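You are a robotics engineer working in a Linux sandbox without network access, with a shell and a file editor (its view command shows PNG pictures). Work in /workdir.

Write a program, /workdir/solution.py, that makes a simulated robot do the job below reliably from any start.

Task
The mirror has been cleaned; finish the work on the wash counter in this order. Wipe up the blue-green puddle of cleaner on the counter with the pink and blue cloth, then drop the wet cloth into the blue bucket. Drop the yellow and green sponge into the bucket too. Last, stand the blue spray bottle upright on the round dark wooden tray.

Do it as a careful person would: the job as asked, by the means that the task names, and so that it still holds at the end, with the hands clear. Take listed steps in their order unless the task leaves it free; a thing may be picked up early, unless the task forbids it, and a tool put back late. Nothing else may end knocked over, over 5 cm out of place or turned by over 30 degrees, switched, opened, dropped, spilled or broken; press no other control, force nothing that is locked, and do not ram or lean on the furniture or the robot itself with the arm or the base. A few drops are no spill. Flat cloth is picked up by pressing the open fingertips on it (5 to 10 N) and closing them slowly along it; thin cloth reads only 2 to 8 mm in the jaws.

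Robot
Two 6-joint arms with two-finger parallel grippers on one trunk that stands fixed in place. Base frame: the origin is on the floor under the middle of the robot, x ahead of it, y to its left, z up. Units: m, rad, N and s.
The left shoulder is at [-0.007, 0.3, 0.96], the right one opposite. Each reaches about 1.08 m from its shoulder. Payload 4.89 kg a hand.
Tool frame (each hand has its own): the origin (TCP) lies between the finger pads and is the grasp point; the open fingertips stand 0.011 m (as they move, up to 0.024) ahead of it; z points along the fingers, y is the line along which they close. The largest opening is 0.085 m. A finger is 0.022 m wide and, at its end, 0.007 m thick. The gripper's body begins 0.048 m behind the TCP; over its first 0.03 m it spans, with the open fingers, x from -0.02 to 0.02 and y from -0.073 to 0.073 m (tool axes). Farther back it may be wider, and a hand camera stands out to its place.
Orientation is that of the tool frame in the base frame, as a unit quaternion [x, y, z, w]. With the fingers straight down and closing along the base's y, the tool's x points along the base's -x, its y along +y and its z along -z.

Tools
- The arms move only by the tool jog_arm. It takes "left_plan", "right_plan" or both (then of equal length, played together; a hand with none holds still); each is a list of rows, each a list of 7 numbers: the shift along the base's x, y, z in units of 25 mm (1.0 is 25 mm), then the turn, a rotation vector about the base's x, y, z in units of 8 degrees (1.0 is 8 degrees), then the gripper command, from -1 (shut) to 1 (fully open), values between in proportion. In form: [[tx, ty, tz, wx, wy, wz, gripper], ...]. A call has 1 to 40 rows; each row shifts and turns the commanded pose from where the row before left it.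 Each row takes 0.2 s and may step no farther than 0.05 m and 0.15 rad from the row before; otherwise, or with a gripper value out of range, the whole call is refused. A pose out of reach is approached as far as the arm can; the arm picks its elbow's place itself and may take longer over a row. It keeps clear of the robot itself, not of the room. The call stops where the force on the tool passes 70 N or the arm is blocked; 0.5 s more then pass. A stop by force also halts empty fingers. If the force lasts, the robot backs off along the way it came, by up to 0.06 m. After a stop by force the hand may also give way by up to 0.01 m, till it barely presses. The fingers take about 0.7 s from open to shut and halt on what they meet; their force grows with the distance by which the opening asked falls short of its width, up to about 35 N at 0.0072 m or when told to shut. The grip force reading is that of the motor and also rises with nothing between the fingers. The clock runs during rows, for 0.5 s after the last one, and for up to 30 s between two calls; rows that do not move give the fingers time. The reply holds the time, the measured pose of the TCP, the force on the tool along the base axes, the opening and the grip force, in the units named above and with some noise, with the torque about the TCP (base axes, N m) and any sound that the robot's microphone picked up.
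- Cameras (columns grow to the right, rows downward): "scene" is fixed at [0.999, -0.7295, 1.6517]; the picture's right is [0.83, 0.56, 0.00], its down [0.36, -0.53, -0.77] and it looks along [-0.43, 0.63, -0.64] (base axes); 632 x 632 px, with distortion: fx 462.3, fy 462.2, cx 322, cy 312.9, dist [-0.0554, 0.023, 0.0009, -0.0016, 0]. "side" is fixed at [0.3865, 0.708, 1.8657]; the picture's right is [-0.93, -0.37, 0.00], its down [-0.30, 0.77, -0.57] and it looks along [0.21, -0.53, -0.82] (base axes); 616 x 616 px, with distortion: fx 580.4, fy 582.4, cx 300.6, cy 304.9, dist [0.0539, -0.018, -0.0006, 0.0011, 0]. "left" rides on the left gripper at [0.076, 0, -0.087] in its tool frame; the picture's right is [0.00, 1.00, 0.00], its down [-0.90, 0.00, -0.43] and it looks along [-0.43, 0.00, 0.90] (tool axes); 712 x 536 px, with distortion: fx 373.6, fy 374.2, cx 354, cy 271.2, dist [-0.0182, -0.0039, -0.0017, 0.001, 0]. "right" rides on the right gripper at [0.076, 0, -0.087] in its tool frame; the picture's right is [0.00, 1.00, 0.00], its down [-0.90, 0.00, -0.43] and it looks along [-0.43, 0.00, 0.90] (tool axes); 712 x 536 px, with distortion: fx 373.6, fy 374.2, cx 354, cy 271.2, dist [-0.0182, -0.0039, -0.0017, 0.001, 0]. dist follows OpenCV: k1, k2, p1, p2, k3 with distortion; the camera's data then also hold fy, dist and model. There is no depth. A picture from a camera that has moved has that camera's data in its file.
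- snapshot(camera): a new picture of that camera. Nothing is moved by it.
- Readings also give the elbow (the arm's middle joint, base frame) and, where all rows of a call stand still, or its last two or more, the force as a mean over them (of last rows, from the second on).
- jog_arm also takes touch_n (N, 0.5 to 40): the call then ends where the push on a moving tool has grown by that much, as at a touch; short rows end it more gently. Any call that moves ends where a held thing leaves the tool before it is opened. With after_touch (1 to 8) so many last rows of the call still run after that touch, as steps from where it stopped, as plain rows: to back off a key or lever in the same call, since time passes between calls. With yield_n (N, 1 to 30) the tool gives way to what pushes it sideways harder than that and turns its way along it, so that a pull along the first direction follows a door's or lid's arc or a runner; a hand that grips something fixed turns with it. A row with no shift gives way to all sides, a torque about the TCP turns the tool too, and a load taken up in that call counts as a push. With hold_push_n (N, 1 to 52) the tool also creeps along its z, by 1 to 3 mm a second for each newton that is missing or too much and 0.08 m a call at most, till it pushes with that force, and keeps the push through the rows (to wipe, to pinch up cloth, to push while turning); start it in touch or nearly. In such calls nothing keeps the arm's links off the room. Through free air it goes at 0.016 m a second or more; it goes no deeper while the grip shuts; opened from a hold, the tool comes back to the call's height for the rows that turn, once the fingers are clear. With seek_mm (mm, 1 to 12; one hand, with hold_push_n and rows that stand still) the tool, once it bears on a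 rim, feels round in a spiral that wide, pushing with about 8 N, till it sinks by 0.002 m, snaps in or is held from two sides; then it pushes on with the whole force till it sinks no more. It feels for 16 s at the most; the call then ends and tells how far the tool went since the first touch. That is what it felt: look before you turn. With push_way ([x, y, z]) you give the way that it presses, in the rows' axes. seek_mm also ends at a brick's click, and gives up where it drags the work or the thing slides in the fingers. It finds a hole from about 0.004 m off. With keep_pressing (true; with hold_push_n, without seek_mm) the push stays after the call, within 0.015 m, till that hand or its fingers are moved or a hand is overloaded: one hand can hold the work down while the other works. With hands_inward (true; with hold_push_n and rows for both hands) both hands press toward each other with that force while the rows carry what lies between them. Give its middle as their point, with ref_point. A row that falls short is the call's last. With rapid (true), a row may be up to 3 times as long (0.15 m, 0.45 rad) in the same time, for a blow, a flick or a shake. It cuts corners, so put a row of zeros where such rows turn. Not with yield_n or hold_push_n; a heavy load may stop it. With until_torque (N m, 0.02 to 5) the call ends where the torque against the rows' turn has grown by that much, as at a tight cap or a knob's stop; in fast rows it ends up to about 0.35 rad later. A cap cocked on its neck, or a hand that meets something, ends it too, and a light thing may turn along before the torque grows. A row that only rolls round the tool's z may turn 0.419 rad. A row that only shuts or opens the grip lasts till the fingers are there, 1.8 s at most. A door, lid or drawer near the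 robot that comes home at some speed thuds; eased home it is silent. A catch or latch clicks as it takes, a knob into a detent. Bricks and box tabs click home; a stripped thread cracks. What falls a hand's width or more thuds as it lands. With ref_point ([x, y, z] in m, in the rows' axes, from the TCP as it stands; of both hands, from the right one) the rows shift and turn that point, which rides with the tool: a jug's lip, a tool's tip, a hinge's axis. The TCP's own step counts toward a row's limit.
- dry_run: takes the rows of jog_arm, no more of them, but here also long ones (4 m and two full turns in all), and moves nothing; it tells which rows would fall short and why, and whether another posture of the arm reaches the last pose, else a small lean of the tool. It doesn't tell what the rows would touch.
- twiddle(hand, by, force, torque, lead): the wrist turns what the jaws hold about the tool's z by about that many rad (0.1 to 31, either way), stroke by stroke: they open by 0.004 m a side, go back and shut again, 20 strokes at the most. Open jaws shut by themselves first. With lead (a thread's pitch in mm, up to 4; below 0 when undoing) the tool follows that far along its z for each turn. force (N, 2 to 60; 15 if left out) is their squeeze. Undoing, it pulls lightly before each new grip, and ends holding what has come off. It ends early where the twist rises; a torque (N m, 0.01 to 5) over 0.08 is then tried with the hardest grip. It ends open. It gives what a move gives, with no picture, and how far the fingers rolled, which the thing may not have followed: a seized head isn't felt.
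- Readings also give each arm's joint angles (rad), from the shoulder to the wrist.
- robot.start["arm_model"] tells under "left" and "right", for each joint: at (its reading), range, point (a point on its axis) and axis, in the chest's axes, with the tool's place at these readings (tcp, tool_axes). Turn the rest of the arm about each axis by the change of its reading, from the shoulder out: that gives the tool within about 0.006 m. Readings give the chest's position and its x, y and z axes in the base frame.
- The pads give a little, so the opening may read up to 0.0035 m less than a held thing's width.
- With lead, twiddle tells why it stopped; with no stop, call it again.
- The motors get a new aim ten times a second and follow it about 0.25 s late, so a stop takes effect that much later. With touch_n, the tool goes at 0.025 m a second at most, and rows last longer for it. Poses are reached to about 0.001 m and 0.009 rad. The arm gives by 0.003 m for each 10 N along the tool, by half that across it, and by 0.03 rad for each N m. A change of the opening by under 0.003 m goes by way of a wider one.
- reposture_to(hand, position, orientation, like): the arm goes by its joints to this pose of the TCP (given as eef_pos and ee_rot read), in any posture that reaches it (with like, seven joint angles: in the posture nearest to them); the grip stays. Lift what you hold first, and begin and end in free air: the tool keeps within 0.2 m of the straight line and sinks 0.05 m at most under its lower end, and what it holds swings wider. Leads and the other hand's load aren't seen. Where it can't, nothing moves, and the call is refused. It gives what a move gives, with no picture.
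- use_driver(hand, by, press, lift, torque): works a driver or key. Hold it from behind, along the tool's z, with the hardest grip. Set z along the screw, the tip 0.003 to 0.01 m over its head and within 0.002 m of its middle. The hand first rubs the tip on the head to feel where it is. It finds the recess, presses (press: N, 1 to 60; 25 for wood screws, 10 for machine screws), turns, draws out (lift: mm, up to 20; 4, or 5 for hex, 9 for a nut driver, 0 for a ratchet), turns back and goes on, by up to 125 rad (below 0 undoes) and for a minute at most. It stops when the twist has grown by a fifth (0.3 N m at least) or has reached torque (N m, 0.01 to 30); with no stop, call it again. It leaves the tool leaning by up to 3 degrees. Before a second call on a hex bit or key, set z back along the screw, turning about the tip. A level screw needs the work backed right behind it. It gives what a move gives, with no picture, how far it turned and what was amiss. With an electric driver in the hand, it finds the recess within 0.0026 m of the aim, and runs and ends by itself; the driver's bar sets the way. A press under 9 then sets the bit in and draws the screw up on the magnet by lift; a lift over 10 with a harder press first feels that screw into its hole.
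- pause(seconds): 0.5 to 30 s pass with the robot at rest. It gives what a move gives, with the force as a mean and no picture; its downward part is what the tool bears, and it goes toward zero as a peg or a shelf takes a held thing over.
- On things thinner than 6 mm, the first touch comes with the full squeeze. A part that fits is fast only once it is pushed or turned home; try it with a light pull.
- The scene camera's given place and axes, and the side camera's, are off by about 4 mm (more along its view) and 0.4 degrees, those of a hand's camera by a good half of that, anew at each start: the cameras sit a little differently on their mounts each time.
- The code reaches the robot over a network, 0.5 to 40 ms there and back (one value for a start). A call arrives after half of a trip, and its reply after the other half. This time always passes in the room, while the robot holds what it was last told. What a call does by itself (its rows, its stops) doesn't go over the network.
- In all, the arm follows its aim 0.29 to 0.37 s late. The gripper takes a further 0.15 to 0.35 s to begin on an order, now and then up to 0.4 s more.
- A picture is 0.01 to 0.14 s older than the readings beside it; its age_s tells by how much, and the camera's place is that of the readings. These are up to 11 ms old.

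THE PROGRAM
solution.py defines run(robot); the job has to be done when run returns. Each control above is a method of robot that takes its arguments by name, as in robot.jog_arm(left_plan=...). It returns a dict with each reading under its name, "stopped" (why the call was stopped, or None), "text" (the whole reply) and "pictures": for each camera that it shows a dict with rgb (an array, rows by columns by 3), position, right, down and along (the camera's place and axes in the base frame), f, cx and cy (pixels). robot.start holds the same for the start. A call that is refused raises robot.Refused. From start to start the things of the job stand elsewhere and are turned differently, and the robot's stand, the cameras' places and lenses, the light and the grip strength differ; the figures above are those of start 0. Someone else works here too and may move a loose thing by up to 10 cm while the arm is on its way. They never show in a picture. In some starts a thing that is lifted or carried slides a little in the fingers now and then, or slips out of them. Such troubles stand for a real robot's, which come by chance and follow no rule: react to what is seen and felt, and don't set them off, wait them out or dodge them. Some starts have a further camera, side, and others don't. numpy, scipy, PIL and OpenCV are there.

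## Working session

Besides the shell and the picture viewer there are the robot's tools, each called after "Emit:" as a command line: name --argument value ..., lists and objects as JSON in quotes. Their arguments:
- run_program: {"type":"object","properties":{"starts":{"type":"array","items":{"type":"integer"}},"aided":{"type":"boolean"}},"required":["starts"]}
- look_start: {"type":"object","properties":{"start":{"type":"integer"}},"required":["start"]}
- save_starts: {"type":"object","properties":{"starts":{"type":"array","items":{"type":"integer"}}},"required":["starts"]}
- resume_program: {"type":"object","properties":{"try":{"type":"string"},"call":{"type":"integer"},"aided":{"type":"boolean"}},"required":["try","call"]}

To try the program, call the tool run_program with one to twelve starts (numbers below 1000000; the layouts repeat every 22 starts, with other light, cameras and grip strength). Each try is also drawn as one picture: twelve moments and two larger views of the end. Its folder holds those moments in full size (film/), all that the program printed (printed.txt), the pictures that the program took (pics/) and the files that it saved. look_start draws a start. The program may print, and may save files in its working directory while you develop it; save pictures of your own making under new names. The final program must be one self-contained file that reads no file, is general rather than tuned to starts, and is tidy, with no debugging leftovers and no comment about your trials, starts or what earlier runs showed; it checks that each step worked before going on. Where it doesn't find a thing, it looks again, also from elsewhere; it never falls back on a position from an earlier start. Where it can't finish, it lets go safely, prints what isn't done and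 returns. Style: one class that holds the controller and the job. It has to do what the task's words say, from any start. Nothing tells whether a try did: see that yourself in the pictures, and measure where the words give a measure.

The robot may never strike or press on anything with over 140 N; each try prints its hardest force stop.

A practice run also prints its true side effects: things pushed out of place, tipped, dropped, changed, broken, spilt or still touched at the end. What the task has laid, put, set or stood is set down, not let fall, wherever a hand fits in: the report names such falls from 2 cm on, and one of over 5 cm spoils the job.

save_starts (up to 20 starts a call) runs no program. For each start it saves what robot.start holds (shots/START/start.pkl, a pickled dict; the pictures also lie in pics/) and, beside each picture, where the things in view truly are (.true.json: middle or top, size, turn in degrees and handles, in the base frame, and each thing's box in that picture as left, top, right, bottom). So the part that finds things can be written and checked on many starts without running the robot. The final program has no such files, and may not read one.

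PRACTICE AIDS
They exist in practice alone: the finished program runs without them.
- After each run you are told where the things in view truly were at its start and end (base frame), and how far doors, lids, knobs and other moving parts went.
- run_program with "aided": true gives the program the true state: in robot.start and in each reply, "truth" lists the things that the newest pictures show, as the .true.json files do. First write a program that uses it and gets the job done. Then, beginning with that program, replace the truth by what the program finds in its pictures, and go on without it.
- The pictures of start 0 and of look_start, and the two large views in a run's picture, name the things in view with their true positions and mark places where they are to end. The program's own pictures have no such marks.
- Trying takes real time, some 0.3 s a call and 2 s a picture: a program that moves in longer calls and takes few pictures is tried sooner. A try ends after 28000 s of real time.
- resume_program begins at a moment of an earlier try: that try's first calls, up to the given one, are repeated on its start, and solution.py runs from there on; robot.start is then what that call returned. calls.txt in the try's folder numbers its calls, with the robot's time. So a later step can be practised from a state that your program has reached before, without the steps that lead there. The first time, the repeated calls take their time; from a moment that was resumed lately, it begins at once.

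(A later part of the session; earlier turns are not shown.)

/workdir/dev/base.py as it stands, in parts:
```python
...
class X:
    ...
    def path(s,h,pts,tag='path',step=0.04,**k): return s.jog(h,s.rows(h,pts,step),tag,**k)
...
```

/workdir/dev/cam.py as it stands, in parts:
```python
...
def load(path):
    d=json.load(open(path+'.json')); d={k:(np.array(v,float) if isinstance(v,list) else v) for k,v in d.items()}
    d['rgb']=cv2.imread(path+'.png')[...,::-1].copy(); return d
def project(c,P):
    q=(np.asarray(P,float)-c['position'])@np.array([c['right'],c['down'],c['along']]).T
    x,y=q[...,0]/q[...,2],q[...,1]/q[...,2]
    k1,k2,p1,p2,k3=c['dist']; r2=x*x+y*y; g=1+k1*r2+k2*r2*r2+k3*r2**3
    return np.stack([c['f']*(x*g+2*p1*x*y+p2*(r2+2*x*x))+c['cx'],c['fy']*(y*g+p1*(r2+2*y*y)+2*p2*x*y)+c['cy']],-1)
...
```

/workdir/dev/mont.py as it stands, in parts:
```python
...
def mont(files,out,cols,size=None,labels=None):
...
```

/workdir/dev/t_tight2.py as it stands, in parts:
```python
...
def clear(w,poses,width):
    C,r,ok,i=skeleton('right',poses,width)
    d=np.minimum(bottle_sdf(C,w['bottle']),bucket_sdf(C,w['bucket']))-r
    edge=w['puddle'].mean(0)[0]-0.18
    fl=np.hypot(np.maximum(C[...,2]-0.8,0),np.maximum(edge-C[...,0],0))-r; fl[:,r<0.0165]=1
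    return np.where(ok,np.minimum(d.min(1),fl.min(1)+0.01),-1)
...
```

```bash
cd /workdir; cat > dev/core.py <<'E'
"""Wipe up the puddle, drop the cloth and the sponge into the bucket, stand the spray on the tray.

A hand pose is six numbers: the TCP, the turn about the vertical, and the lean of the fingers
about the hand's own two level axes. A thing's place on the counter is (x, y, turn).
"""
import cv2
import numpy as np
from scipy.spatial.transform import Rotation

UP = np.array([0.0, 0.0, 1.0])
FINGERS_DOWN = np.diag([-1.0, 1.0, -1.0])
COUNTER_Z = 0.8
SEARCH_X, SEARCH_Y = (0.36, 1.1), (-0.5, 0.62)
BUCKET_HEIGHT, BUCKET_FOOT_RADIUS, BUCKET_RIM_RADIUS = 0.265, 0.092, 0.132
TRAY_RADIUS, TRAY_RIM_HEIGHT, TRAY_FLOOR_HEIGHT = 0.151, 0.03, 0.005
SPONGE_SIZE = np.array([0.09, 0.06, 0.032])
BOTTLE_HEIGHT = 0.27

LEFT_WATCH = np.array([0.38, 0.14, 1.42, -0.17, 0.14, 0.0])
LEFT_ASIDE = np.array([0.34, 0.50, 1.42, -0.45, 0.17, 0.0])
RIGHT_WATCH = np.array([0.48, -0.20, 1.42, 0.0, 0.15, 0.0])


class WashCounterJob:
    def __init__(self, robot):
        self.robot = robot
        self.reading = robot.start
        self.fixed_cameras = [c for c in ("scene", "side") if c in robot.start["pictures"]]
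        self.rng = np.random.default_rng(1)
        self.grip = {"left": 1.0, "right": 1.0}
        self.place = {}
        self.load = np.zeros((0, 4))
        self.counter_colour = {}
        self.views = []
        self.shoulder = {hand: np.add(robot.start["chest position"], model["point"][0])
                         for hand, model in robot.start["arm_model"].items()}

    # ------------------------------------------------------------------ geometry

    @staticmethod
    def unit(v):
        return v / np.linalg.norm(v, axis=-1, keepdims=True)

    @staticmethod
    def tool_axes(poses):
        """Rotation matrices of the tool for an array of hand poses."""
        zero = np.zeros(len(poses))
        turn = Rotation.from_rotvec(np.c_[zero, zero, poses[:, 3]])
        lean = Rotation.from_rotvec(np.c_[poses[:, 5], -poses[:, 4], zero])
        return (turn * lean).as_matrix() @ FINGERS_DOWN

    @staticmethod
    def circle(radius, z, count=36):
        t = np.linspace(0, 2 * np.pi, count, endpoint=False)
        return np.c_[radius * np.cos(t), radius * np.sin(t), np.full(count, z)]

    @staticmethod
    def placed(points, places):
        """Points of a thing in the base frame, for each of its possible places."""
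        c, s = np.cos(places[:, 2:3]), np.sin(places[:, 2:3])
        x, y, z = points.T
        return np.stack([places[:, :1] + c * x - s * y, places[:, 1:2] + s * x + c * y,
                         COUNTER_Z + z + 0 * c], -1)

    @staticmethod
    def box_distance(points, place, middle_z, half, rounding):
        x, y = points[..., 0] - place[0], points[..., 1] - place[1]
        c, s = np.cos(place[2]), np.sin(place[2])
        local = (c * x + s * y, c * y - s * x, points[..., 2] - COUNTER_Z - middle_z)
        outside = [np.maximum(np.abs(q) - h + rounding, 0) for q, h in zip(local, half)]
        return np.sqrt(sum(q * q for q in outside)) - rounding

    def pose(self, hand="right"):
        """The measured hand pose, its turn taken within half a turn of the arm's direction."""
        position = np.array(self.reading[hand + "_eef_pos"])
        frame = Rotation.from_quat(self.reading[hand + "_ee_rot"]).as_matrix() @ FINGERS_DOWN
        axis = np.cross(frame[2], UP)
        size = np.linalg.norm(axis)
        lean = axis / max(size, 1e-9) * np.arctan2(size, frame[2, 2])
        level = frame @ Rotation.from_rotvec(lean).as_matrix().T
        base, *_, roll = self.reading[hand + "_joint angles"]
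        near = (base - roll) * (1 if hand == "right" else -1)
        turn = near + (np.arctan2(level[1, 0], level[0, 0]) - near + np.pi) % (2 * np.pi) - np.pi
        return np.r_[position, turn, -lean[1], lean[0]]

    # ------------------------------------------------------------------ model of the arm

    def body(self, hand, poses):
        """Balls that enclose the arm, its hand and its load: centres, radii, which of them are
        fingers or load, and whether each pose is well within the joints' ranges."""
        shoulder, side = self.shoulder[hand], 1 if hand == "right" else -1
        axes = self.tool_axes(poses)
        wrist3 = poses[:, :3] - 0.242 * axes[:, :, 2]
        out = wrist3 - shoulder
        heading = np.arctan2(out[:, 1], out[:, 0]) - side * np.arcsin(
            np.minimum(0.134 / np.hypot(out[:, 0], out[:, 1]), 1))
        ahead = np.c_[np.cos(heading), np.sin(heading), 0 * heading]
        inward = side * np.cross(UP, ahead)
        link = side * np.cross(axes[:, :, 2], inward)
        bend = np.linalg.norm(link, axis=1)
        link /= bend[:, None]
        wrist2 = wrist3 - 0.1 * link
        wrist1 = wrist2 - 0.127 * inward
        forward, rise = ((wrist1 - shoulder) * ahead).sum(1), wrist1[:, 2] - shoulder[2]
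        span = np.hypot(forward, rise)
        lift = np.arctan2(rise, forward) + np.arccos(
            np.clip((0.425 ** 2 + span ** 2 - 0.392 ** 2) / (0.85 * span), -1, 1))
        elbow = shoulder + 0.425 * (np.cos(lift)[:, None] * ahead + np.sin(lift)[:, None] * UP)
        roll = np.arctan2((axes[:, :, 1] * link).sum(1), -(axes[:, :, 0] * link).sum(1))
        in_range = (span < 0.805) & (span > 0.25) & (forward > 0.1) & (bend > 0.45) & (abs(roll) < 2.85)

        limbs = [((shoulder + elbow) / 2 + 0.138 * inward, elbow + 0.138 * inward, 4, 0.062),
                 (elbow + 0.16 * inward, elbow + 0.02 * inward, 3, 0.065),
                 (elbow + 0.007 * inward, wrist1, 12, 0.057),
                 (wrist1 - 0.01 * inward, wrist2, 5, 0.052),
                 (wrist2 - 0.01 * link, wrist3, 4, 0.05)]
        arm = np.stack([a + t * (b - a) for a, b, n, _ in limbs for t in np.linspace(0, 1, n)], 1)
        half = self.reading[hand + "_gripper_width"] / 2
        palm = [(0, 0, -0.255, 0.05), (0, 0, -0.215, 0.05), (0, 0, -0.18, 0.043), (0, 0, -0.14, 0.043),
                (0, 0, -0.105, 0.043), (-0.045, 0, -0.11, 0.025), (0.055, 0, -0.12, 0.015),
                (0.082, 0, -0.1, 0.026)]
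        palm += [ball for s in (-1, 1) for ball in ((0, s * 0.047, -0.085, 0.024),
                                                    (0, s * (0.025 + 0.7 * half), -0.055, 0.021))]
        tips = [ball for s in (-1, 1) for ball in ((0, s * (half + 0.012), -0.028, 0.016),
                                                   (0, s * (half + 0.003), 0.005, 0.013))]
        tool = np.vstack([palm, tips] + ([self.load] if hand == "right" else []))
        centres = np.concatenate([arm, poses[:, None, :3] + tool[:, :3] @ axes.transpose(0, 2, 1)], 1)
        radii = np.r_[[r for *_, n, r in limbs for _ in range(n)], tool[:, 3]]
        return centres, radii, np.arange(len(radii)) >= arm.shape[1] + len(palm), in_range

    def distances(self, points):
        """The distance of points from each thing that the arm could meet."""
        height = points[..., 2] - COUNTER_Z
        found = {"counter": height + 0.008,
                 "toiletries": np.hypot(np.maximum(1.06 - points[..., 0], 0), np.maximum(height - 0.07, 0))}
        for name, place in self.place.items():
            off = np.hypot(points[..., 0] - place[0], points[..., 1] - place[1])
            if name == "bottle":
                found[name] = np.minimum(
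                    self.box_distance(points, place, 0.07, (0.053, 0.029, 0.1), 0.02),
                    self.box_distance(points, place, 0.22, (0.057, 0.017, 0.05), 0.005))
            elif name == "bucket":
                level = np.clip(height, 0, BUCKET_HEIGHT)
                wall = np.interp(level, [0, 0.2, BUCKET_HEIGHT], [0.09, 0.122, 0.136])
                found[name] = np.hypot(off - wall, height - level) - 0.012
            elif name == "tray":
                found[name] = np.hypot(off - TRAY_RADIUS + 0.01, height - TRAY_RIM_HEIGHT + 0.015) - 0.012
            elif name == "sponge":
                found[name] = self.box_distance(points, place, SPONGE_SIZE[2] / 2, SPONGE_SIZE / 2, 0.003)
        return found

    def clearance(self, poses, touching=(), hand="right"):
        """The smallest gap to the room and to the other arm at each pose; -1 out of reach.
        The fingers and their load may come up to the things named in touching."""
        shape = np.shape(poses)[:-1]
        centres, radii, tips, in_range = self.body(hand, np.reshape(poses, (-1, 6)))
        gap = np.full(len(centres), 0.15)
        for name, distance in self.distances(centres).items():
            counted = ~tips if name in touching else slice(None)
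            gap = np.minimum(gap, (distance - radii)[:, counted].min(1))
        other = "left" if hand == "right" else "right"
        others, other_radii, *_ = self.body(other, self.pose(other)[None])
        near, far = centres[:, ::2], others[0, 1::2]
        squares = (near ** 2).sum(-1)[..., None] + (far ** 2).sum(-1) - 2 * near @ far.T
        between = np.sqrt(np.abs(squares)) - radii[::2, None] - other_radii[1::2]
        gap = np.minimum(gap, between.min((1, 2)) - 0.03)
        return np.where(in_range, gap, -1.0).reshape(shape)

    # ------------------------------------------------------------------ moving

    @staticmethod
    def length(steps):
        """How far the hand's parts go, at most, in these steps of pose."""
        return np.linalg.norm(steps[..., :3], axis=-1) + 0.25 * np.linalg.norm(steps[..., 3:], axis=-1)

    def route(self, goal, touching=(), hand="right", upright=False):
        """Way points to goal that keep the whole arm clear. With upright the lean is kept."""
        start = self.pose(hand)
        ends = self.clearance(np.array([start, goal]), touching, hand)
        shares = np.linspace(0, 1, 14)[:, None]

        def rate(vias):
            corners = np.concatenate([np.tile(start, (len(vias), 1, 1)), vias,
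                                      np.tile(goal, (len(vias), 1, 1))], 1)
            legs = np.diff(corners, axis=1)
            poses = (corners[:, :-1, None] + shares * legs[:, :, None]).reshape(len(vias), -1, 6)
            wanted = np.minimum(ends[0] + 0.2 * self.length(poses - start),
                                ends[1] + 0.2 * self.length(poses - goal))
            gap = self.clearance(poses, touching, hand)
            lack = np.maximum(np.minimum(wanted, 0.05) - gap, 0)
            safe = (gap >= np.minimum(wanted - 0.006, 0.012)).all(1)
            return self.length(legs).sum(1) + 20 * (lack.max(1) + lack.mean(1)) + 5 * ~safe, safe

        best = np.array([start + t * (goal - start) for t in (1 / 3, 2 / 3)])
        straight = self.length(goal - start)
        cost, safe = rate(best[None])
        if safe[0] and cost[0] < straight + 0.05:
            return [goal]
        free = np.array([1, 1, 1, 1, not upright, not upright], float)
        spread = free * [0.09, 0.09, 0.09, 0.3, 0.25, 0.25]
        for round_ in range(12):
            vias = best + self.rng.normal(size=(70, 2, 6)) * spread * 0.7 ** (round_ if safe[0] else round_ / 6)
            if round_ == 0:
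                shares_ = self.rng.uniform([[0], [0.6]], [[0.4], [1]], (70, 2, 1))
                vias = start + shares_ * (goal - start) + 0.4 * (vias - best)
                vias[..., 2] = np.maximum(vias[..., 2], self.rng.uniform(0.95, 1.35, (70, 1)))
            vias[0] = best
            cost, safe = rate(vias)
            best, safe = vias[cost.argmin()], safe[[cost.argmin()]]
            if safe[0] and round_ >= 4:
                return [*best, goal]
        raise RuntimeError("there is no clear way for the arm")

    def rows(self, corners, hand="right", step=0.04, touching=None):
        """Rows through the corners, at most step long. With touching they are eased at both
        ends and shortened where the arm passes close to something."""
        corners = np.array([self.pose(hand), *corners])
        marks = np.r_[0, np.cumsum(self.length(np.diff(corners, axis=0)) + 1e-9)]

        def along(where):
            return np.stack([np.interp(where, marks, c) for c in corners.T], -1)

        fine = np.linspace(0, marks[-1], int(marks[-1] / 0.005) + 2)
        stride = np.full(len(fine), step)
        if touching is not None:
            from_corner = np.abs(fine[:, None] - marks).min(1)
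            gap = self.clearance(along(fine), touching, hand)
            from_end = np.minimum(fine, marks[-1] - fine)
            stride = np.minimum.reduce([stride, np.maximum(0.5 * gap + 0.3 * from_corner, 0.01),
                                        0.008 + 0.6 * from_end])
        turning = np.linalg.norm(np.gradient(along(fine)[:, 3:], fine, axis=0), axis=1)
        count = np.r_[0, np.cumsum(np.diff(fine) * np.maximum(1 / stride, turning / 0.125)[1:])]
        poses = along(np.interp(np.linspace(0, count[-1], int(count[-1]) + 2), count, fine))
        frames = Rotation.from_matrix(self.tool_axes(poses))
        turns = (frames[1:] * frames[:-1].inv()).as_rotvec()
        return np.c_[np.diff(poses[:, :3], axis=0) / 0.025, turns / np.radians(8),
                     np.full(len(turns), self.grip[hand])]

    def jog(self, rows, hand="right", **options):
        """Play the rows; returns why they were stopped, or None."""
        for part in np.array_split(rows, -(-len(rows) // 40)):
            self.reading = self.robot.jog_arm(**{hand + "_plan": part.tolist()}, **options)
            if self.reading["stopped"]:
                break
        return self.reading["stopped"]

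    def travel(self, goal, touching=(), hand="right", step=0.04, upright=False):
        corners = self.route(goal, touching, hand, upright)
        return self.jog(self.rows(corners, hand, step, touching), hand)

    def set_grip(self, value, steps=1, **options):
        values = np.r_[np.linspace(self.grip["right"], value, steps + 1)[1:], value, value]
        self.grip["right"] = value
        return self.jog(np.c_[np.zeros((len(values), 6)), values], **options)

    # ------------------------------------------------------------------ pictures

    @staticmethod
    def rays(view, pixels):
        lens = np.array([[view["f"], 0, view["cx"]], [0, view["fy"], view["cy"]], [0, 0, 1]])
        flat = cv2.undistortPoints(pixels.reshape(-1, 1, 2).astype(float), lens, view["dist"])
        flat = flat.reshape(pixels.shape)
        return flat[..., :1] * view["right"] + flat[..., 1:] * view["down"] + view["along"]

    @staticmethod
    def sample(view, image, points):
        """The image's values where an array (rows, columns, 3) of points appears; 0 outside it."""
        q = (points - view["position"]) @ np.array([view["right"], view["down"], view["along"]]).T
        depth = np.maximum(q[..., 2], 1e-3)
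        x, y = np.clip(q[..., 0] / depth, -1.3, 1.3), np.clip(q[..., 1] / depth, -1.3, 1.3)
        k1, k2, p1, p2, k3 = view["dist"]
        r2 = x * x + y * y
        gain = 1 + r2 * (k1 + r2 * (k2 + r2 * k3))
        u = view["f"] * (x * gain + 2 * p1 * x * y + p2 * (r2 + 2 * x * x)) + view["cx"]
        v = view["fy"] * (y * gain + 2 * p2 * x * y + p1 * (r2 + 2 * y * y)) + view["cy"]
        return cv2.remap(image, u.astype(np.float32), v.astype(np.float32), cv2.INTER_LINEAR)

    def describe(self, camera, picture):
        """Sort a picture's pixels by colour, taken against the counter's own colour in it,
        and mark those that the robot itself covers."""
        view = {"fy": picture["f"], "dist": np.zeros(5), **picture, "camera": camera}
        for key in ("position", "right", "down", "along", "dist"):
            view[key] = np.asarray(view[key], float)
        light = np.log(cv2.GaussianBlur(view["rgb"].astype(np.float32), (0, 0), 0.8) + 4)
        colour = np.dstack([light[..., 0] - light[..., 1], light[..., 2] - light[..., 1], light[..., 1]])
        height, width = colour.shape[:2]
        row, column = np.mgrid[2:height:4, 2:width:4]
        rays = self.unit(self.rays(view, np.dstack([column, row])))
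        hidden = np.zeros(row.shape, bool)
        for hand in ("left", "right"):
            centres, radii, *_ = self.body(hand, self.pose(hand)[None])
            own = len(radii) - (len(self.load) if hand == "right" else 0)
            to_ball, radii = centres[0, :own] - view["position"], radii[:own]
            squares, depth = (to_ball ** 2).sum(1), rays @ to_ball.T
            hidden |= ((depth > 0) & (squares - depth ** 2 < radii ** 2) & (squares > (radii + 0.005) ** 2)).any(-1)
        spot = view["position"] + rays * (COUNTER_Z - view["position"][2]) / np.minimum(rays[..., 2:], -1e-6)
        coarse = colour[row, column]
        counter = (~hidden & (abs(spot[..., 0] - 0.75) < 0.33) & (abs(spot[..., 1] - 0.15) < 0.5)
                   & (coarse[..., 1] < -0.2) & (coarse[..., 0] > -0.1) & (coarse[..., 2] > 3.3))
        if counter.sum() > 400 or camera not in self.counter_colour:
            self.counter_colour[camera] = np.median(coarse[counter], 0)
        red, blue, bright = np.moveaxis(colour - self.counter_colour[camera], -1, 0)
        view["hidden"] = cv2.resize(hidden.astype(np.uint8), (width, height), interpolation=cv2.INTER_NEAREST) > 0
        view["is"] = {
            "counter": (abs(red) < 0.12) & (abs(blue) < 0.17) & (bright > -0.9),
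            "blue": (blue > 0.6) & (red < -0.2),
            "teal": (red < -0.55) & (blue > 0.12) & (blue < 0.6),
            "green": (red < -0.35) & (blue < 0.12),
            "yellow": (abs(red) < 0.15) & (blue < -0.22),
            "white": (abs(red + 0.085) < 0.07) & (abs(blue - 0.29) < 0.1) & (bright > -0.4),
            "pink": (red > 0.03) & (blue > 0.2) & (bright > -0.95),
            "dark": (bright < -0.9) & (red > -0.15),
            "wet": (red < -0.15) & (red > -0.38) & (blue > 0.02) & (blue < 0.3) & (bright > -1.0)}
        return view

    def look(self, *cameras):
        self.views = []
        for camera in cameras:
            self.reading = self.robot.snapshot(camera=camera)
            self.views.append(self.describe(camera, self.reading["pictures"][camera]))

    @staticmethod
    def colour_mask(view, colours):
        mask = np.zeros_like(view["hidden"])
        for colour in colours:
            mask |= view["is"][colour]
        return mask & ~view["hidden"]

    # ------------------------------------------------------------------ finding things

    def shape(self, name):
        """A thing's parts: points on it, their colours, and colours that may stand before them."""
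        if name == "bucket":
            rings = [self.circle(BUCKET_FOOT_RADIUS + t * (BUCKET_RIM_RADIUS - BUCKET_FOOT_RADIUS) - 0.002,
                                 t * BUCKET_HEIGHT, 37) for t in (0.02, 0.25, 0.5, 0.75, 0.99)]
            return [(np.vstack(rings), ["blue"], ["dark"])]
        if name == "tray":
            rings = [self.circle(TRAY_RADIUS - 0.005, TRAY_RIM_HEIGHT - 0.002, 49), self.circle(0.12, 0.015, 25)]
            return [(np.vstack(rings), ["dark"], ["pink", "blue", "teal"])]
        if name == "sponge":
            top = [(x, y, 1) for x in np.linspace(-0.48, 0.48, 11) for y in np.linspace(-0.47, 0.47, 7)]
            return [(top * SPONGE_SIZE, ["green"], ["blue", "teal"])]
        body = np.vstack([self.circle(1, z, 13) * [np.interp(z, [0.1, 0.115, 0.14, 0.185], [0.052, 0.049, 0.036, 0.013]),
                                                   np.interp(z, [0.1, 0.14, 0.185], [0.028, 0.023, 0.013]), 1]
                          for z in np.arange(0.008, 0.205, 0.016)])
        collar = np.vstack([self.circle(0.015, z, 13) for z in (0.212, 0.224)])
        nozzle = [(x, y, z) for x in (-0.057, -0.052, -0.047) for y in (-0.006, 0, 0.006) for z in (0.254, 0.266)]
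        trigger = [(x, y, z) for x, z in ((-0.037, 0.236), (-0.041, 0.222), (-0.042, 0.208)) for y in (-0.004, 0.004)]
        head = [(x, y, z) for x in np.linspace(-0.042, 0.026, 9) for y in (-0.011, 0.011) for z in (0.247, 0.258, 0.268)]
        return [(body[body[:, 2] > 0.1], ["blue"], ["teal"]),
                (np.vstack([nozzle, trigger, collar]), ["teal"], []),
                (np.array(head), ["white"], ["teal"]),
                (body[body[:, 2] < 0.1], ["blue", "white", "teal"], [])]

    def fit(self, name, near=None):
        """The place at which a thing's shape best matches the newest views, the share of its
        visible points that match there, and in how many views, summed, it shows."""
        parts = self.shape(name)
        terms = []
        for view in self.views:
            weight = 1.0 if view["camera"] in self.grip else 0.3
            for index, (points, colours, covers) in enumerate(parts):
                hit = self.colour_mask(view, colours)
                miss = ~(hit | self.colour_mask(view, covers) | view["hidden"])
                image = cv2.GaussianBlur(np.dstack([hit, miss]).astype(np.float32) * weight, (0, 0), 1.0)
                terms.append((view, image, points, index))

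        def tally(places, thin=1):
            counts = np.zeros((len(parts), len(places), 2))
            for view, image, points, index in terms:
                counts[index] += self.sample(view, image, self.placed(points[::thin], places)).mean(1)
            return counts

        def score(places, thin=1):
            return tally(places, thin).mean(0) @ [0.4, -1.0]

        turns = {"bottle": np.arange(24), "sponge": np.arange(12)}.get(name, np.zeros(1)) * np.pi / 12
        step = 0.02 if name in ("bucket", "tray") else 0.01
        ranges = (SEARCH_X, SEARCH_Y) if near is None else [(c - 0.14, c + 0.14) for c in near[:2]]
        places = np.stack(np.meshgrid(*[np.arange(*r, step) for r in ranges], 0.0), -1).reshape(-1, 3)
        likely = (tally(places, 3)[:2] @ [1.0, -0.2]).min(0)
        places = np.array([(x, y, turn) for x, y, _ in places[np.argsort(-likely)[:25]] for turn in turns])
        best = places[(tally(places, 2).mean(0) @ [1.0, -0.5]).argmax()]
        spread = np.array([0.7 * step, 0.7 * step, 0.2 * (len(turns) > 1)])
        for round_ in range(9):
            places = best + self.rng.normal(size=(80, 3)) * spread * 0.7 ** round_
            places[0] = best
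            places[1:20, 2] += np.pi * (name == "bottle" and round_ < 4)
            best = places[score(places).argmax()]
        hits, misses = tally(best[None]).mean(0)[0]
        return best, hits / (hits + misses + 1e-9), hits

    def flat_patches(self, colours, against, height, thinnest=0.008):
        """Patches of these colours in a level plane, the largest first, as points 2 mm apart."""
        points = np.stack(np.meshgrid(np.arange(*SEARCH_X, 0.002), np.arange(*SEARCH_Y, 0.002),
                                      COUNTER_Z + height), -1)[:, :, 0]
        votes = sum(self.sample(view, self.colour_mask(view, colours).astype(np.float32)
                                - self.colour_mask(view, against), points)
                    * (1.0 if view["camera"] in self.grip else 0.6) for view in self.views)
        brush = np.ones((round(thinnest / 0.002),) * 2, np.uint8)
        mask = cv2.morphologyEx((votes > 0.3).astype(np.uint8), cv2.MORPH_OPEN, brush)
        count, labels = cv2.connectedComponents(mask)
        return sorted((points[labels == k] for k in range(1, count)), key=len, reverse=True)
E
cat > dev/t_per.py <<'E'
import sys,time,pickle,glob,types; sys.path.insert(0,'dev')
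from core import *; from data import *
np.set_printoptions(precision=3,suppress=True,linewidth=170)
def test(s,d,T,cams,st):
    j=WashCounterJob(types.SimpleNamespace(start=st)); j.reading=d; t0=time.time()
    j.views=[j.describe(c,d['pictures'][c]) for c in cams]
    tb=T['glass cleaner spray']; c=np.array(T['sponge']['corners']); e=c[1]-c[0] if np.linalg.norm(c[1]-c[0])>np.linalg.norm(c[2]-c[1]) else c[2]-c[1]
    w=lambda a,p=360:round((a+p/2)%p-p/2); o='%2d '%s; bad=False
    for n,tr,yaw,per in(('bottle',tb['centre'],tb['yaw'],360),('bucket',T['bucket']['centre'],0,1),('tray',T['round tray']['top'],0,1),('sponge',T['sponge']['centre'],np.degrees(np.arctan2(e[1],e[0])),180)):
        b,q,h=j.fit(n); er=(b[:2]-tr[:2])*1000; ey=w(np.degrees(b[2])-yaw,per); o+='| %s %3d %3d %3d %.2f %.1f '%(n[:3],*er,ey,q,h)
        bad|=np.hypot(*er)>12 or abs(ey)>8
    return o+'%.1fs'%(time.time()-t0),bad
for s in (0,7,13,19):
    st,T=start(s); print(test(s,pickle.load(open(f'runs/006_start{s}/survey.pkl','rb')),T,('right','left'),st)[0])
for s in range(40):
    d,T=start(s); o,bad=test(s,d,T,sys.argv[1:],d)
    if bad: print(o)
E
python3 dev/t_per.py right left; echo; python3 dev/t_per.py right left scene | tail -n +5
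```

```text
Traceback (most recent call last):
  File "/workdir/dev/t_per.py", line 14, in <module>
    st,T=start(s); print(test(s,pickle.load(open(f'runs/006_start{s}/survey.pkl','rb')),T,('right','left'),st)[0])
                         ~~~~^^^^^^^^^^^^^^^^^^^^^^^^^^^^^^^^^^^^^^^^^^^^^^^^^^^^^^^^^^^^^^^^^^^^^^^^^^^^^^^^^
  File "/workdir/dev/t_per.py", line 6, in test
    j.views=[j.describe(c,d['pictures'][c]) for c in cams]
             ~~~~~~~~~~^^^^^^^^^^^^^^^^^^^^
  File "/workdir/dev/core.py", line 291, in describe
    centres, radii, *_ = self.body(hand, self.pose(hand)[None])
                                         ~~~~~~~~~^^^^^^
  File "/workdir/dev/core.py", line 75, in pose
    position = np.array(self.reading[hand + "_eef_pos"])
                        ~~~~~~~~~~~~^^^^^^^^^^^^^^^^^^^
KeyError: 'left_eef_pos'
Traceback (most recent call last):
  File "/workdir/dev/t_per.py", line 14, in <module>
    st,T=start(s); print(test(s,pickle.load(open(f'runs/006_start{s}/survey.pkl','rb')),T,('right','left'),st)[0])
                         ~~~~^^^^^^^^^^^^^^^^^^^^^^^^^^^^^^^^^^^^^^^^^^^^^^^^^^^^^^^^^^^^^^^^^^^^^^^^^^^^^^^^^
  File "/workdir/dev/t_per.py", line 6, in test
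    j.views=[j.describe(c,d['pictures'][c]) for c in cams]
             ~~~~~~~~~~^^^^^^^^^^^^^^^^^^^^
  File "/workdir/dev/core.py", line 291, in describe
    centres, radii, *_ = self.body(hand, self.pose(hand)[None])
                                         ~~~~~~~~~^^^^^^
  File "/workdir/dev/core.py", line 75, in pose
    position = np.array(self.reading[hand + "_eef_pos"])
                        ~~~~~~~~~~~~^^^^^^^^^^^^^^^^^^^
KeyError: 'left_eef_pos'
```

```bash
cd /workdir; python3 - <<'E'
import pickle
d=pickle.load(open('runs/006_start0/survey.pkl','rb')); print({k:v for k,v in d.items() if k!='pictures'})
s=open('dev/core.py').read()
s=s.replace('''        self.views = []
        for camera in cameras:
            self.reading = self.robot.snapshot(camera=camera)
            self.views.append(self.describe(camera, self.reading["pictures"][camera]))
''','''        self.views = [self.describe(c, self.robot.snapshot(camera=c)["pictures"][c]) for c in cameras]
''')
open('dev/core.py','w').write(s)
s=open('dev/t_per.py').read()
s=s.replace("st,T=start(s); print(test(s,pickle.load(open(f'runs/006_start{s}/survey.pkl','rb')),T,","st,T=start(s); from base import tool; d={**st,**pickle.load(open(f'runs/006_start{s}/survey.pkl','rb')),'left_eef_pos':[0.43,0.25,1.42],'left_ee_rot':tool(-20,8,-20).as_quat(),'right_eef_pos':[0.49,-0.17,1.42],'right_ee_rot':tool(0,10,0).as_quat()}; print(test(s,d,T,")
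open('dev/t_per.py','w').write(s)
E
python3 dev/t_per.py right left; echo; python3 dev/t_per.py right left scene | tail -n +5
```

```text
{'stopped': None, 'text': 'taken', 'taken': ''}
 0 | bot   0  -3  -4 0.53 1.0 | buc  28  43   0 0.87 1.4 | tra   2  -3   0 0.76 1.3 | spo   2   0   0 0.87 1.4 1.1s
 7 | bot  -5   1 -167 0.65 1.3 | buc   0   1   0 0.93 1.9 | tra  -2  -1   0 0.79 1.2 | spo   0   1   0 0.90 1.8 0.7s
13 | bot 406 -339 126 0.89 0.2 | buc   7   0   0 0.91 1.8 | tra   0   0   0 0.86 1.3 | spo   4   0   0 0.95 1.9 0.7s
19 | bot  -1  -1   4 0.73 1.4 | buc  -3   6   0 0.94 1.5 | tra  -1  -1   0 0.86 1.5 | spo   0   1  -1 0.91 1.8 0.7s
 0 | bot   0   0   1 0.70 1.3 | buc  15  26   0 0.90 0.7 | tra  -1  -3   0 0.79 1.2 | spo   0   0   1 0.91 1.7 1.0s
 1 | bot   9  -4  -1 0.70 1.1 | buc  14  30   0 0.98 0.8 | tra  -3  -8   0 0.80 1.2 | spo   4   0   0 0.88 1.8 1.0s
 2 | bot  -4  -4  -1 0.74 1.3 | buc  12  19   0 0.88 1.2 | tra  -4  -3   0 0.77 1.2 | spo   0  -1   0 0.90 1.8 1.0s
 6 | bot  -4   0   0 0.65 1.2 | buc  14  29   0 0.96 0.6 | tra  -3   0   0 0.79 1.1 | spo  -2   0   0 0.98 2.0 1.1s
 8 | bot  -9   2   6 0.73 1.0 | buc   1   5   0 0.91 1.4 | tra -11  -1   0 0.79 1.0 | spo  -3   0   1 0.95 1.9 0.9s
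 9 | bot  -2   6  21 0.65 1.2 | buc   4  12   0 0.93 1.2 | tra  -6  -2   0 0.81 1.4 | spo  -3   2   1 0.93 1.8 0.8s
11 | bot   1  -2   0 0.80 1.5 | buc   7   9   0 0.95 1.1 | tra   1  -1   0 0.76 0.9 | spo   0   0  -1 0.95 1.9 0.7s
14 | bot   2  -3   9 0.74 1.4 | buc   5  10   0 0.97 1.3 | tra   0   0   0 0.70 1.1 | spo   1   1   0 0.92 1.8 0.8s
16 | bot  -6  -3  -2 0.74 1.3 | buc  20  23   0 0.95 1.0 | tra  -4  -3   0 0.74 1.1 | spo  -2  -2   0 0.94 1.9 0.7s
17 | bot  -2   1  -4 0.71 1.0 | buc   3  41   0 0.91 1.0 | tra  -4   1   0 0.77 1.1 | spo  -4   7   0 0.92 1.8 0.8s
28 | bot -10  -2 173 0.67 1.2 | buc   3  19   0 0.93 0.7 | tra  -9  -1   0 0.78 1.2 | spo  -5  -1   0 0.94 1.9 0.7s
29 | bot  -3   3 -164 0.78 0.9 | buc  -5   0   0 0.93 1.3 | tra  -6   1   0 0.82 1.0 | spo   0   2   1 0.93 1.9 0.7s
31 | bot  -1   0   3 0.66 1.2 | buc   8  13   0 0.96 1.2 | tra   0  -4   0 0.88 1.5 | spo   0  -1   1 0.93 1.4 0.7s
39 | bot  -6  -1 118 0.69 1.0 | buc   8  24   0 0.93 0.9 | tra -12 -16   0 0.73 0.9 | spo  -1   4  -1 0.90 1.8 0.7s

 2 | bot  -4  -4  -2 0.70 1.4 | buc  14  21   0 0.82 1.3 | tra  -4  -3   0 0.79 1.4 | spo   0  -1   0 0.89 2.0 1.0s
 5 | bot   1  -4 -156 0.75 1.2 | buc   6   8   0 0.94 1.5 | tra   3  -1   0 0.88 1.7 | spo   1   0  -1 0.93 2.1 1.0s
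14 | bot   2  -3  10 0.74 1.6 | buc   6  10   0 0.91 1.5 | tra   1   0   0 0.72 1.3 | spo   1   1   0 0.91 2.1 1.0s
17 | bot  -1   1  -3 0.69 1.1 | buc  -3  13   0 0.83 1.3 | tra  -4   1   0 0.75 1.4 | spo   0   2   0 0.90 2.1 1.0s
28 | bot -10  -2 173 0.65 1.4 | buc  -9  -4   0 0.86 1.0 | tra  -8  -1   0 0.77 1.4 | spo  -5  -1  -1 0.92 2.1 1.1s
29 | bot  -3   3 -164 0.71 1.0 | buc  -4   0   0 0.85 1.5 | tra  -6   1   0 0.78 1.2 | spo   0   2   1 0.91 2.1 1.1s
31 | bot  -2   0   1 0.63 1.3 | buc   7  11   0 0.86 1.3 | tra   0  -4   0 0.88 1.8 | spo   0  -1   1 0.93 1.7 1.1s
```

```bash
cd /workdir; cat > dev/show.py <<'E'
import numpy as np, cv2
def masks(v):
    im=np.zeros_like(v['rgb'])
    for k,col in dict(counter=(60,120,140),dark=(60,60,60),blue=(255,0,0),teal=(255,255,0),green=(0,200,0),yellow=(0,255,255),white=(255,255,255),pink=(180,130,255),wet=(0,0,255)).items(): im[v['is'][k]]=col
    im[v['hidden']]=im[v['hidden']]//2+np.array([60,0,60],np.uint8)
    return im
E
python3 - <<'E'
import sys,time,pickle,glob,types; sys.path.insert(0,'dev')
from core import *; from data import *; from base import tool; from show import *; from mont import mont
ims=[]
for s in (0,7,13):
    st,T=start(s); d={**st,**pickle.load(open(f'runs/006_start{s}/survey.pkl','rb')),'left_eef_pos':[0.43,0.25,1.42],'left_ee_rot':tool(-20,8,-20).as_quat(),'right_eef_pos':[0.49,-0.17,1.42],'right_ee_rot':tool(0,10,0).as_quat()}
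    j=WashCounterJob(types.SimpleNamespace(start=st)); j.reading=d
    ims+=[masks(j.describe(c,d['pictures'][c]))[:400] for c in ('right','left')]
mont(ims,'view/a.png',2)
E
```

```text
(no output)
```

View /workdir/view/a.png

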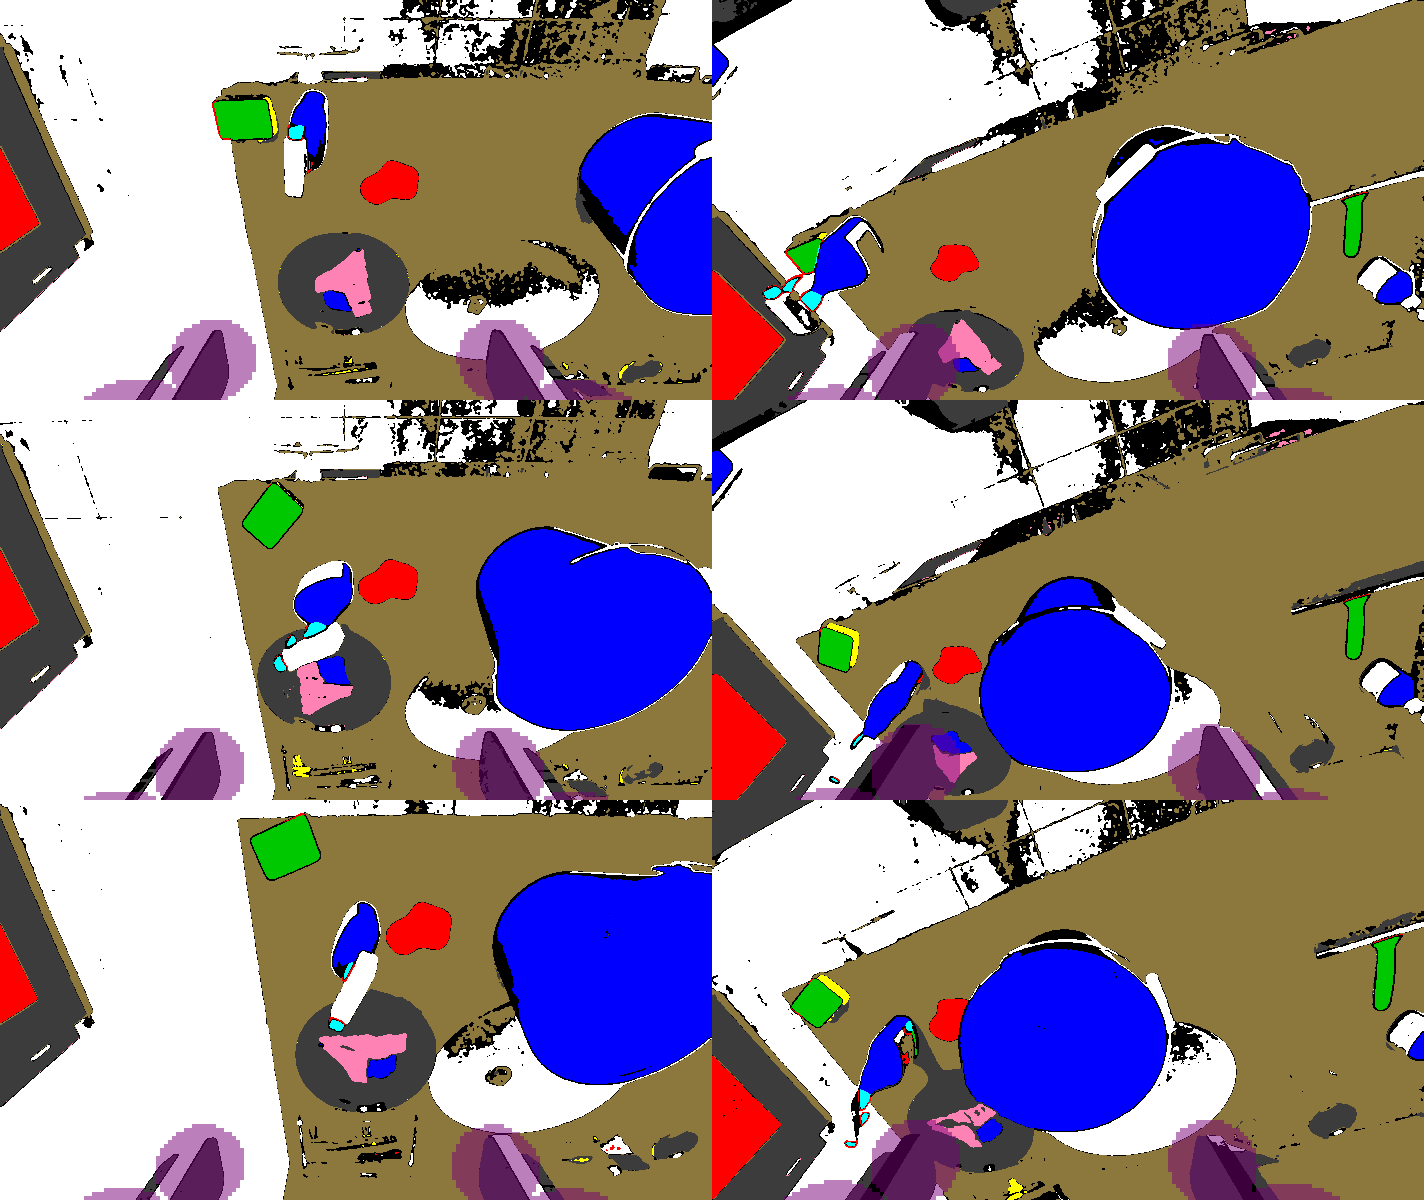

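```bash
cd /workdir; python3 - <<'E'
s=open('dev/core.py').read()
a=s.index('    def shape(self, name):'); b=s.index('    def flat_patches')
s=s[:a]+'''    def shape(self, name):
        """A thing's parts, the telling ones first: points on each, their colours, and colours
        that may stand before them. A halo of points just outside it marks its edge."""
        if name == "bucket":
            def wall(offset):
                return np.vstack([self.circle(np.interp(t, [0, 1], [BUCKET_FOOT_RADIUS, BUCKET_RIM_RADIUS]) + offset,
                                              t * BUCKET_HEIGHT, 37) for t in (0.02, 0.25, 0.5, 0.75, 0.99)])
            return [(wall(-0.002), ["blue", "bluish"], ["dark", "white"])], wall(0.014)
        if name == "tray":
            rings = [self.circle(TRAY_RADIUS - 0.005, TRAY_RIM_HEIGHT - 0.002, 49), self.circle(0.12, 0.015, 25)]
            return ([(np.vstack(rings), ["dark"], ["pink", "blue", "teal"])],
                    self.circle(TRAY_RADIUS + 0.008, TRAY_RIM_HEIGHT, 49))
        if name == "sponge":
            top = [(x, y, 1) for x in np.linspace(-0.48, 0.48, 11) for y in np.linspace(-0.47, 0.47, 7)]
            edge = [(x, y, 1) for x in np.linspace(-0.55, 0.55, 11) for y in np.linspace(-0.57, 0.57, 7)
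                    if max(abs(x), abs(y)) > 0.5]
            return [(top * SPONGE_SIZE, ["green"], ["blue", "teal"])], edge * SPONGE_SIZE
        body = np.vstack([self.circle(1, z, 13) * [np.interp(z, [0.1, 0.115, 0.14, 0.185], [0.052, 0.049, 0.036, 0.013]),
                                                   np.interp(z, [0.1, 0.14, 0.185], [0.028, 0.023, 0.013]), 1]
                          for z in np.arange(0.008, 0.205, 0.016)])
        collar = np.vstack([self.circle(0.015, z, 13) for z in (0.212, 0.224)])
        nozzle = [(x, y, z) for x in (-0.056, -0.052, -0.048) for y in (-0.005, 0, 0.005) for z in (0.256, 0.266)]
        trigger = [(x, y, z) for x, z in ((-0.037, 0.236), (-0.041, 0.222), (-0.042, 0.208)) for y in (-0.004, 0, 0.004)]
        head = [(x, y, z) for x in np.linspace(-0.042, 0.026, 9) for y in (-0.011, 0.011) for z in (0.247, 0.258, 0.268)]
        return ([(body[body[:, 2] > 0.1], ["blue"], ["teal", "white", "bluish"]),
                 (np.array(head), ["white"], ["teal"]),
                 (np.array(nozzle), ["teal"], []),
                 (np.vstack([collar, trigger]), ["teal"], ["white"]),
                 (body[body[:, 2] < 0.1], ["blue", "bluish", "teal"], ["white"])],
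                body[body[:, 2] > 0.05] * [1.2, 1.35, 1])

    def fit(self, name, near=None):
        """The place at which a thing's shape best matches the newest views, and the share of its
        visible points that match there (0 if too little of it shows)."""
        parts, halo = self.shape(name)
        terms = []
        for view in self.views:
            weight = 1.0 if view["camera"] in self.grip else 0.3
            for index, (points, colours, covers) in enumerate(parts):
                hit = self.colour_mask(view, colours)
                miss = ~(hit | self.colour_mask(view, covers) | view["hidden"])
                terms.append((view, np.dstack([hit, miss]) * weight, points, index))
            clear = ~(self.colour_mask(view, parts[0][1]) | view["hidden"])
            terms.append((view, np.dstack([clear, 0 * clear]) * weight, halo, len(parts)))
        terms = [(view, cv2.GaussianBlur(image.astype(np.float32), (0, 0), 1.0), *rest) for view, image, *rest in terms]

        def tally(places, thin=1, first=len(parts) + 1):
            counts = np.zeros((first, len(places), 2))
            for view, image, points, index in terms:
                if index < first:
                    counts[index] += self.sample(view, image, self.placed(points[::thin], places)).mean(1)
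            return counts

        def score(places, thin=1):
            counts = tally(places, thin)
            hits, misses = np.moveaxis(counts[:-1], -1, 0)
            return (np.sqrt(hits) - 0.7 * misses).mean(0) + 0.3 * counts[-1, :, 0] * np.minimum(hits[0], 1)

        turns = {"bottle": np.arange(24), "sponge": np.arange(12)}.get(name, np.zeros(1)) * np.pi / 12
        step = 0.02 if len(turns) == 1 else 0.01

        def climb(places, rounds, thin):
            for round_ in rounds:
                best = places[score(places, thin).argmax()]
                spread = np.array([0.8 * step, 0.8 * step, 0.25 * (len(turns) > 1)]) * 0.7 ** round_
                places = np.vstack([best, best + self.rng.normal(size=(60, 3)) * spread])
            return places[score(places, thin).argmax()]

        ranges = (SEARCH_X, SEARCH_Y) if near is None else [(c - 0.14, c + 0.14) for c in near[:2]]
        grid = np.stack(np.meshgrid(*[np.arange(*r, step) for r in ranges], 0.0), -1).reshape(-1, 3)
        likely = (tally(grid, 4, min(len(parts), 2)) @ [1.0, -0.2]).min(0)
        peaks = []
        for _ in range(4 if near is None else 2):
            off = np.linalg.norm(grid - grid[likely.argmax()], axis=1)
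            seeds = np.array([(x, y, turn) for x, y, _ in grid[off < 2.1 * step] for turn in turns])
            peaks += [climb(half, range(4), 2) for half in (seeds[seeds[:, 2] < 3], seeds[seeds[:, 2] >= 3]) if len(half)]
            likely[off < 5 * step] = -np.inf
        best = climb(np.array(peaks), range(2, 10), 1)
        hits, misses = tally(best[None])[:-1, 0].T
        shown = hits.mean() > 0.25 and (name != "bottle" or hits[2] + hits[3] > 0.15)
        return best, shown * hits.sum() / (hits.sum() + misses.sum() + 1e-9)

'''+s[b:]
s=s.replace('''            "teal": (red''','''            "bluish": (blue > 0.4) & (red < -0.08),
            "teal": (red''')
open('dev/core.py','w').write(s)
s=open('dev/t_per.py').read()
s=s.replace("b,q,h=j.fit(n)","b,q=j.fit(n)").replace(" %.2f %.1f '%(n[:3],*er,ey,q,h)"," %.2f '%(n[:3],*er,ey,q)").replace("abs(ey)>8","abs(ey)>8 or q<0.68")
open('dev/t_per.py','w').write(s)
E
python3 dev/t_per.py right left & (python3 dev/t_per.py right left scene | tail -n +5 > /tmp/o2); wait; echo; cat /tmp/o2
```

```text
 0 | bot   0  -2  -3 0.67 | buc  -6  -5   0 1.00 | tra   2  -3   0 0.76 | spo   2   0   0 0.87 1.8s
 7 | bot  -1   0   0 0.76 | buc  -2  -3   0 1.00 | tra  -2  -1   0 0.79 | spo   0   1   0 0.90 1.4s
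13 | bot   1   0   1 0.68 | buc  -2  -5   0 1.00 | tra   0   0   0 0.86 | spo   4   0   0 0.95 1.8s
19 | bot   0  -3   3 0.85 | buc  -4  -9   0 1.00 | tra  -1   0   0 0.86 | spo   0   1   1 0.91 1.7s
 4 | bot  -7  -3  -1 0.81 | buc -10  -9   0 0.99 | tra  -6   0   0 0.77 | spo  -5   0   0 0.95 1.6s
 8 | bot  -7   2   1 0.81 | buc -11  -7   0 1.00 | tra -11  -1   0 0.79 | spo  -3   0   0 0.95 1.5s
 9 | bot  -4   6 -141 0.68 | buc  -7  -9   0 0.99 | tra  -6  -1   0 0.81 | spo  -3   2   1 0.93 1.4s
10 | bot   4 -13 107 0.86 | buc  -4  -4   0 1.00 | tra   2   0   0 0.84 | spo   1   2   0 0.97 1.4s
12 | bot   3  -1  11 0.88 | buc -10  -3   0 0.99 | tra  -7   1   0 0.81 | spo  -3   2   0 0.93 1.4s
16 | bot  -2  -5   3 0.86 | buc  -9 -11   0 0.99 | tra  -4  -3   0 0.74 | spo  -2  -3   0 0.94 1.6s
17 | bot  -1   0   1 0.76 | buc -10  -6   0 0.99 | tra  -5   1   0 0.77 | spo   0   2   0 0.92 1.6s
25 | bot   0   0 -125 0.74 | buc  -4  -7   0 1.00 | tra  -5  -3   0 0.76 | spo  -1   0   0 0.94 1.7s
27 | bot  -5  -3   0 0.86 | buc -13  -6   0 0.99 | tra  -7  -1   0 0.82 | spo  -5   0   0 0.94 1.5s
28 | bot  -5  -3 173 0.71 | buc  -8 -11   0 0.99 | tra  -9  -1   0 0.78 | spo  -5  -1   0 0.94 1.5s
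31 | bot  -2 -12 -152 0.73 | buc  -6  -9   0 1.00 | tra   0  -4   0 0.88 | spo   0  -1   0 0.92 1.5s
39 | bot  -8  -2   5 0.74 | buc  -5 -10   0 0.99 | tra  -5  -3   0 0.72 | spo  -1   3  -1 0.90 1.5s

 0 | bot   0   0   1 0.79 | buc  -8  -9   0 0.99 | tra  -1  -3   0 0.78 | spo  -1   0  -1 0.90 2.5s
 4 | bot  -7  -3  -1 0.73 | buc -10  -8   0 0.99 | tra  -6  -1   0 0.77 | spo  -4  -1   0 0.93 2.3s
 7 | bot  -1   2 -111 0.73 | buc  -8  -3   0 0.98 | tra  -1  -1   0 0.84 | spo  -2   1   1 0.92 2.4s
 9 | bot  -3   6 -141 0.64 | buc  -7  -9   0 0.97 | tra  -5  -1   0 0.79 | spo  -3   2   1 0.92 2.4s
10 | bot   4 -13 107 0.79 | buc  -3  -3   0 0.99 | tra   2   1   0 0.83 | spo   1   2   0 0.95 2.2s
15 | bot  -6   1   1 0.78 | buc  -9  -8   0 0.99 | tra  -7  -1   0 0.72 | spo  -6   2  -1 0.93 2.3s
16 | bot  -2  -5   3 0.83 | buc  -8 -11   0 0.99 | tra  -3  -3   0 0.73 | spo  -2  -3   0 0.92 2.4s
17 | bot   2   0   3 0.74 | buc -10  -6   0 0.98 | tra  -5   1   0 0.75 | spo   0   2   0 0.90 2.1s
26 | bot  -5  -3  -1 0.80 | buc  -9  -7   0 0.96 | tra  -4   0   0 0.78 | spo  -4   0   0 0.93 2.3s
28 | bot  -4  -2  -1 0.66 | buc  -9 -11   0 0.97 | tra  -8  -1   0 0.77 | spo  -5  -1   0 0.92 2.0s
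31 | bot  -2 -13 -152 0.69 | buc  -6  -9   0 0.98 | tra   0  -4   0 0.88 | spo   0  -2   0 0.92 2.1s
38 | bot  -1   0   0 0.81 | buc -10  -6   0 0.97 | tra  -1   2   0 0.78 | spo  -1   1   1 0.92 1.7s
39 | bot -12   0   1 0.72 | buc  -6  -9   0 0.97 | tra  -7  -3   0 0.74 | spo  -2   3   0 0.88 1.6s
```

```bash
cd /workdir; sed -i 's/= 0.265, 0.092, 0.132/= 0.265, 0.094, 0.135/' dev/core.py; cat > dev/dbg_fit.py <<'E'
import sys,time,pickle,glob,types; sys.path.insert(0,'dev')
from core import *; from data import *; from show import *; from mont import mont; from cam import project
def crop(j,v,places,name='bottle',size=300):
    im=cv2.resize(masks(v)//2+v['rgb'][...,::-1]//2,None,fx=3,fy=3,interpolation=cv2.INTER_NEAREST)
    for b,col in zip(places,[(0,0,255),(0,255,0)]):
        uv=np.vstack([project(v,j.placed(p[0],np.array([b]))[0]) for p in j.shape(name)[0][:4]])*3+1
        for u in uv: cv2.circle(im,tuple(u.round().astype(int)),1,col,-1)
    c=(uv.max(0)+uv.min(0))/2; h=int(max(np.ptp(uv,axis=0))*0.8)
    return cv2.resize(cv2.getRectSubPix(im,(2*h,2*h),tuple(c)),(size,size),interpolation=cv2.INTER_AREA)
if __name__=='__main__':
    ims=[]
    for s in map(int,sys.argv[1:]):
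        d,T=start(s); j=WashCounterJob(types.SimpleNamespace(start=d)); j.views=[j.describe(c,d['pictures'][c]) for c in('right','left')]
        b,q=j.fit('bottle'); t=T['glass cleaner spray']; tr=np.r_[t['centre'][:2],np.radians(t['yaw'])]
        ims+=[crop(j,v,[b,tr],size=380) for v in j.views]
    mont(ims,'view/a.png',4)
E
python3 dev/dbg_fit.py 9 10 25 31
```

```text
(no output)
```

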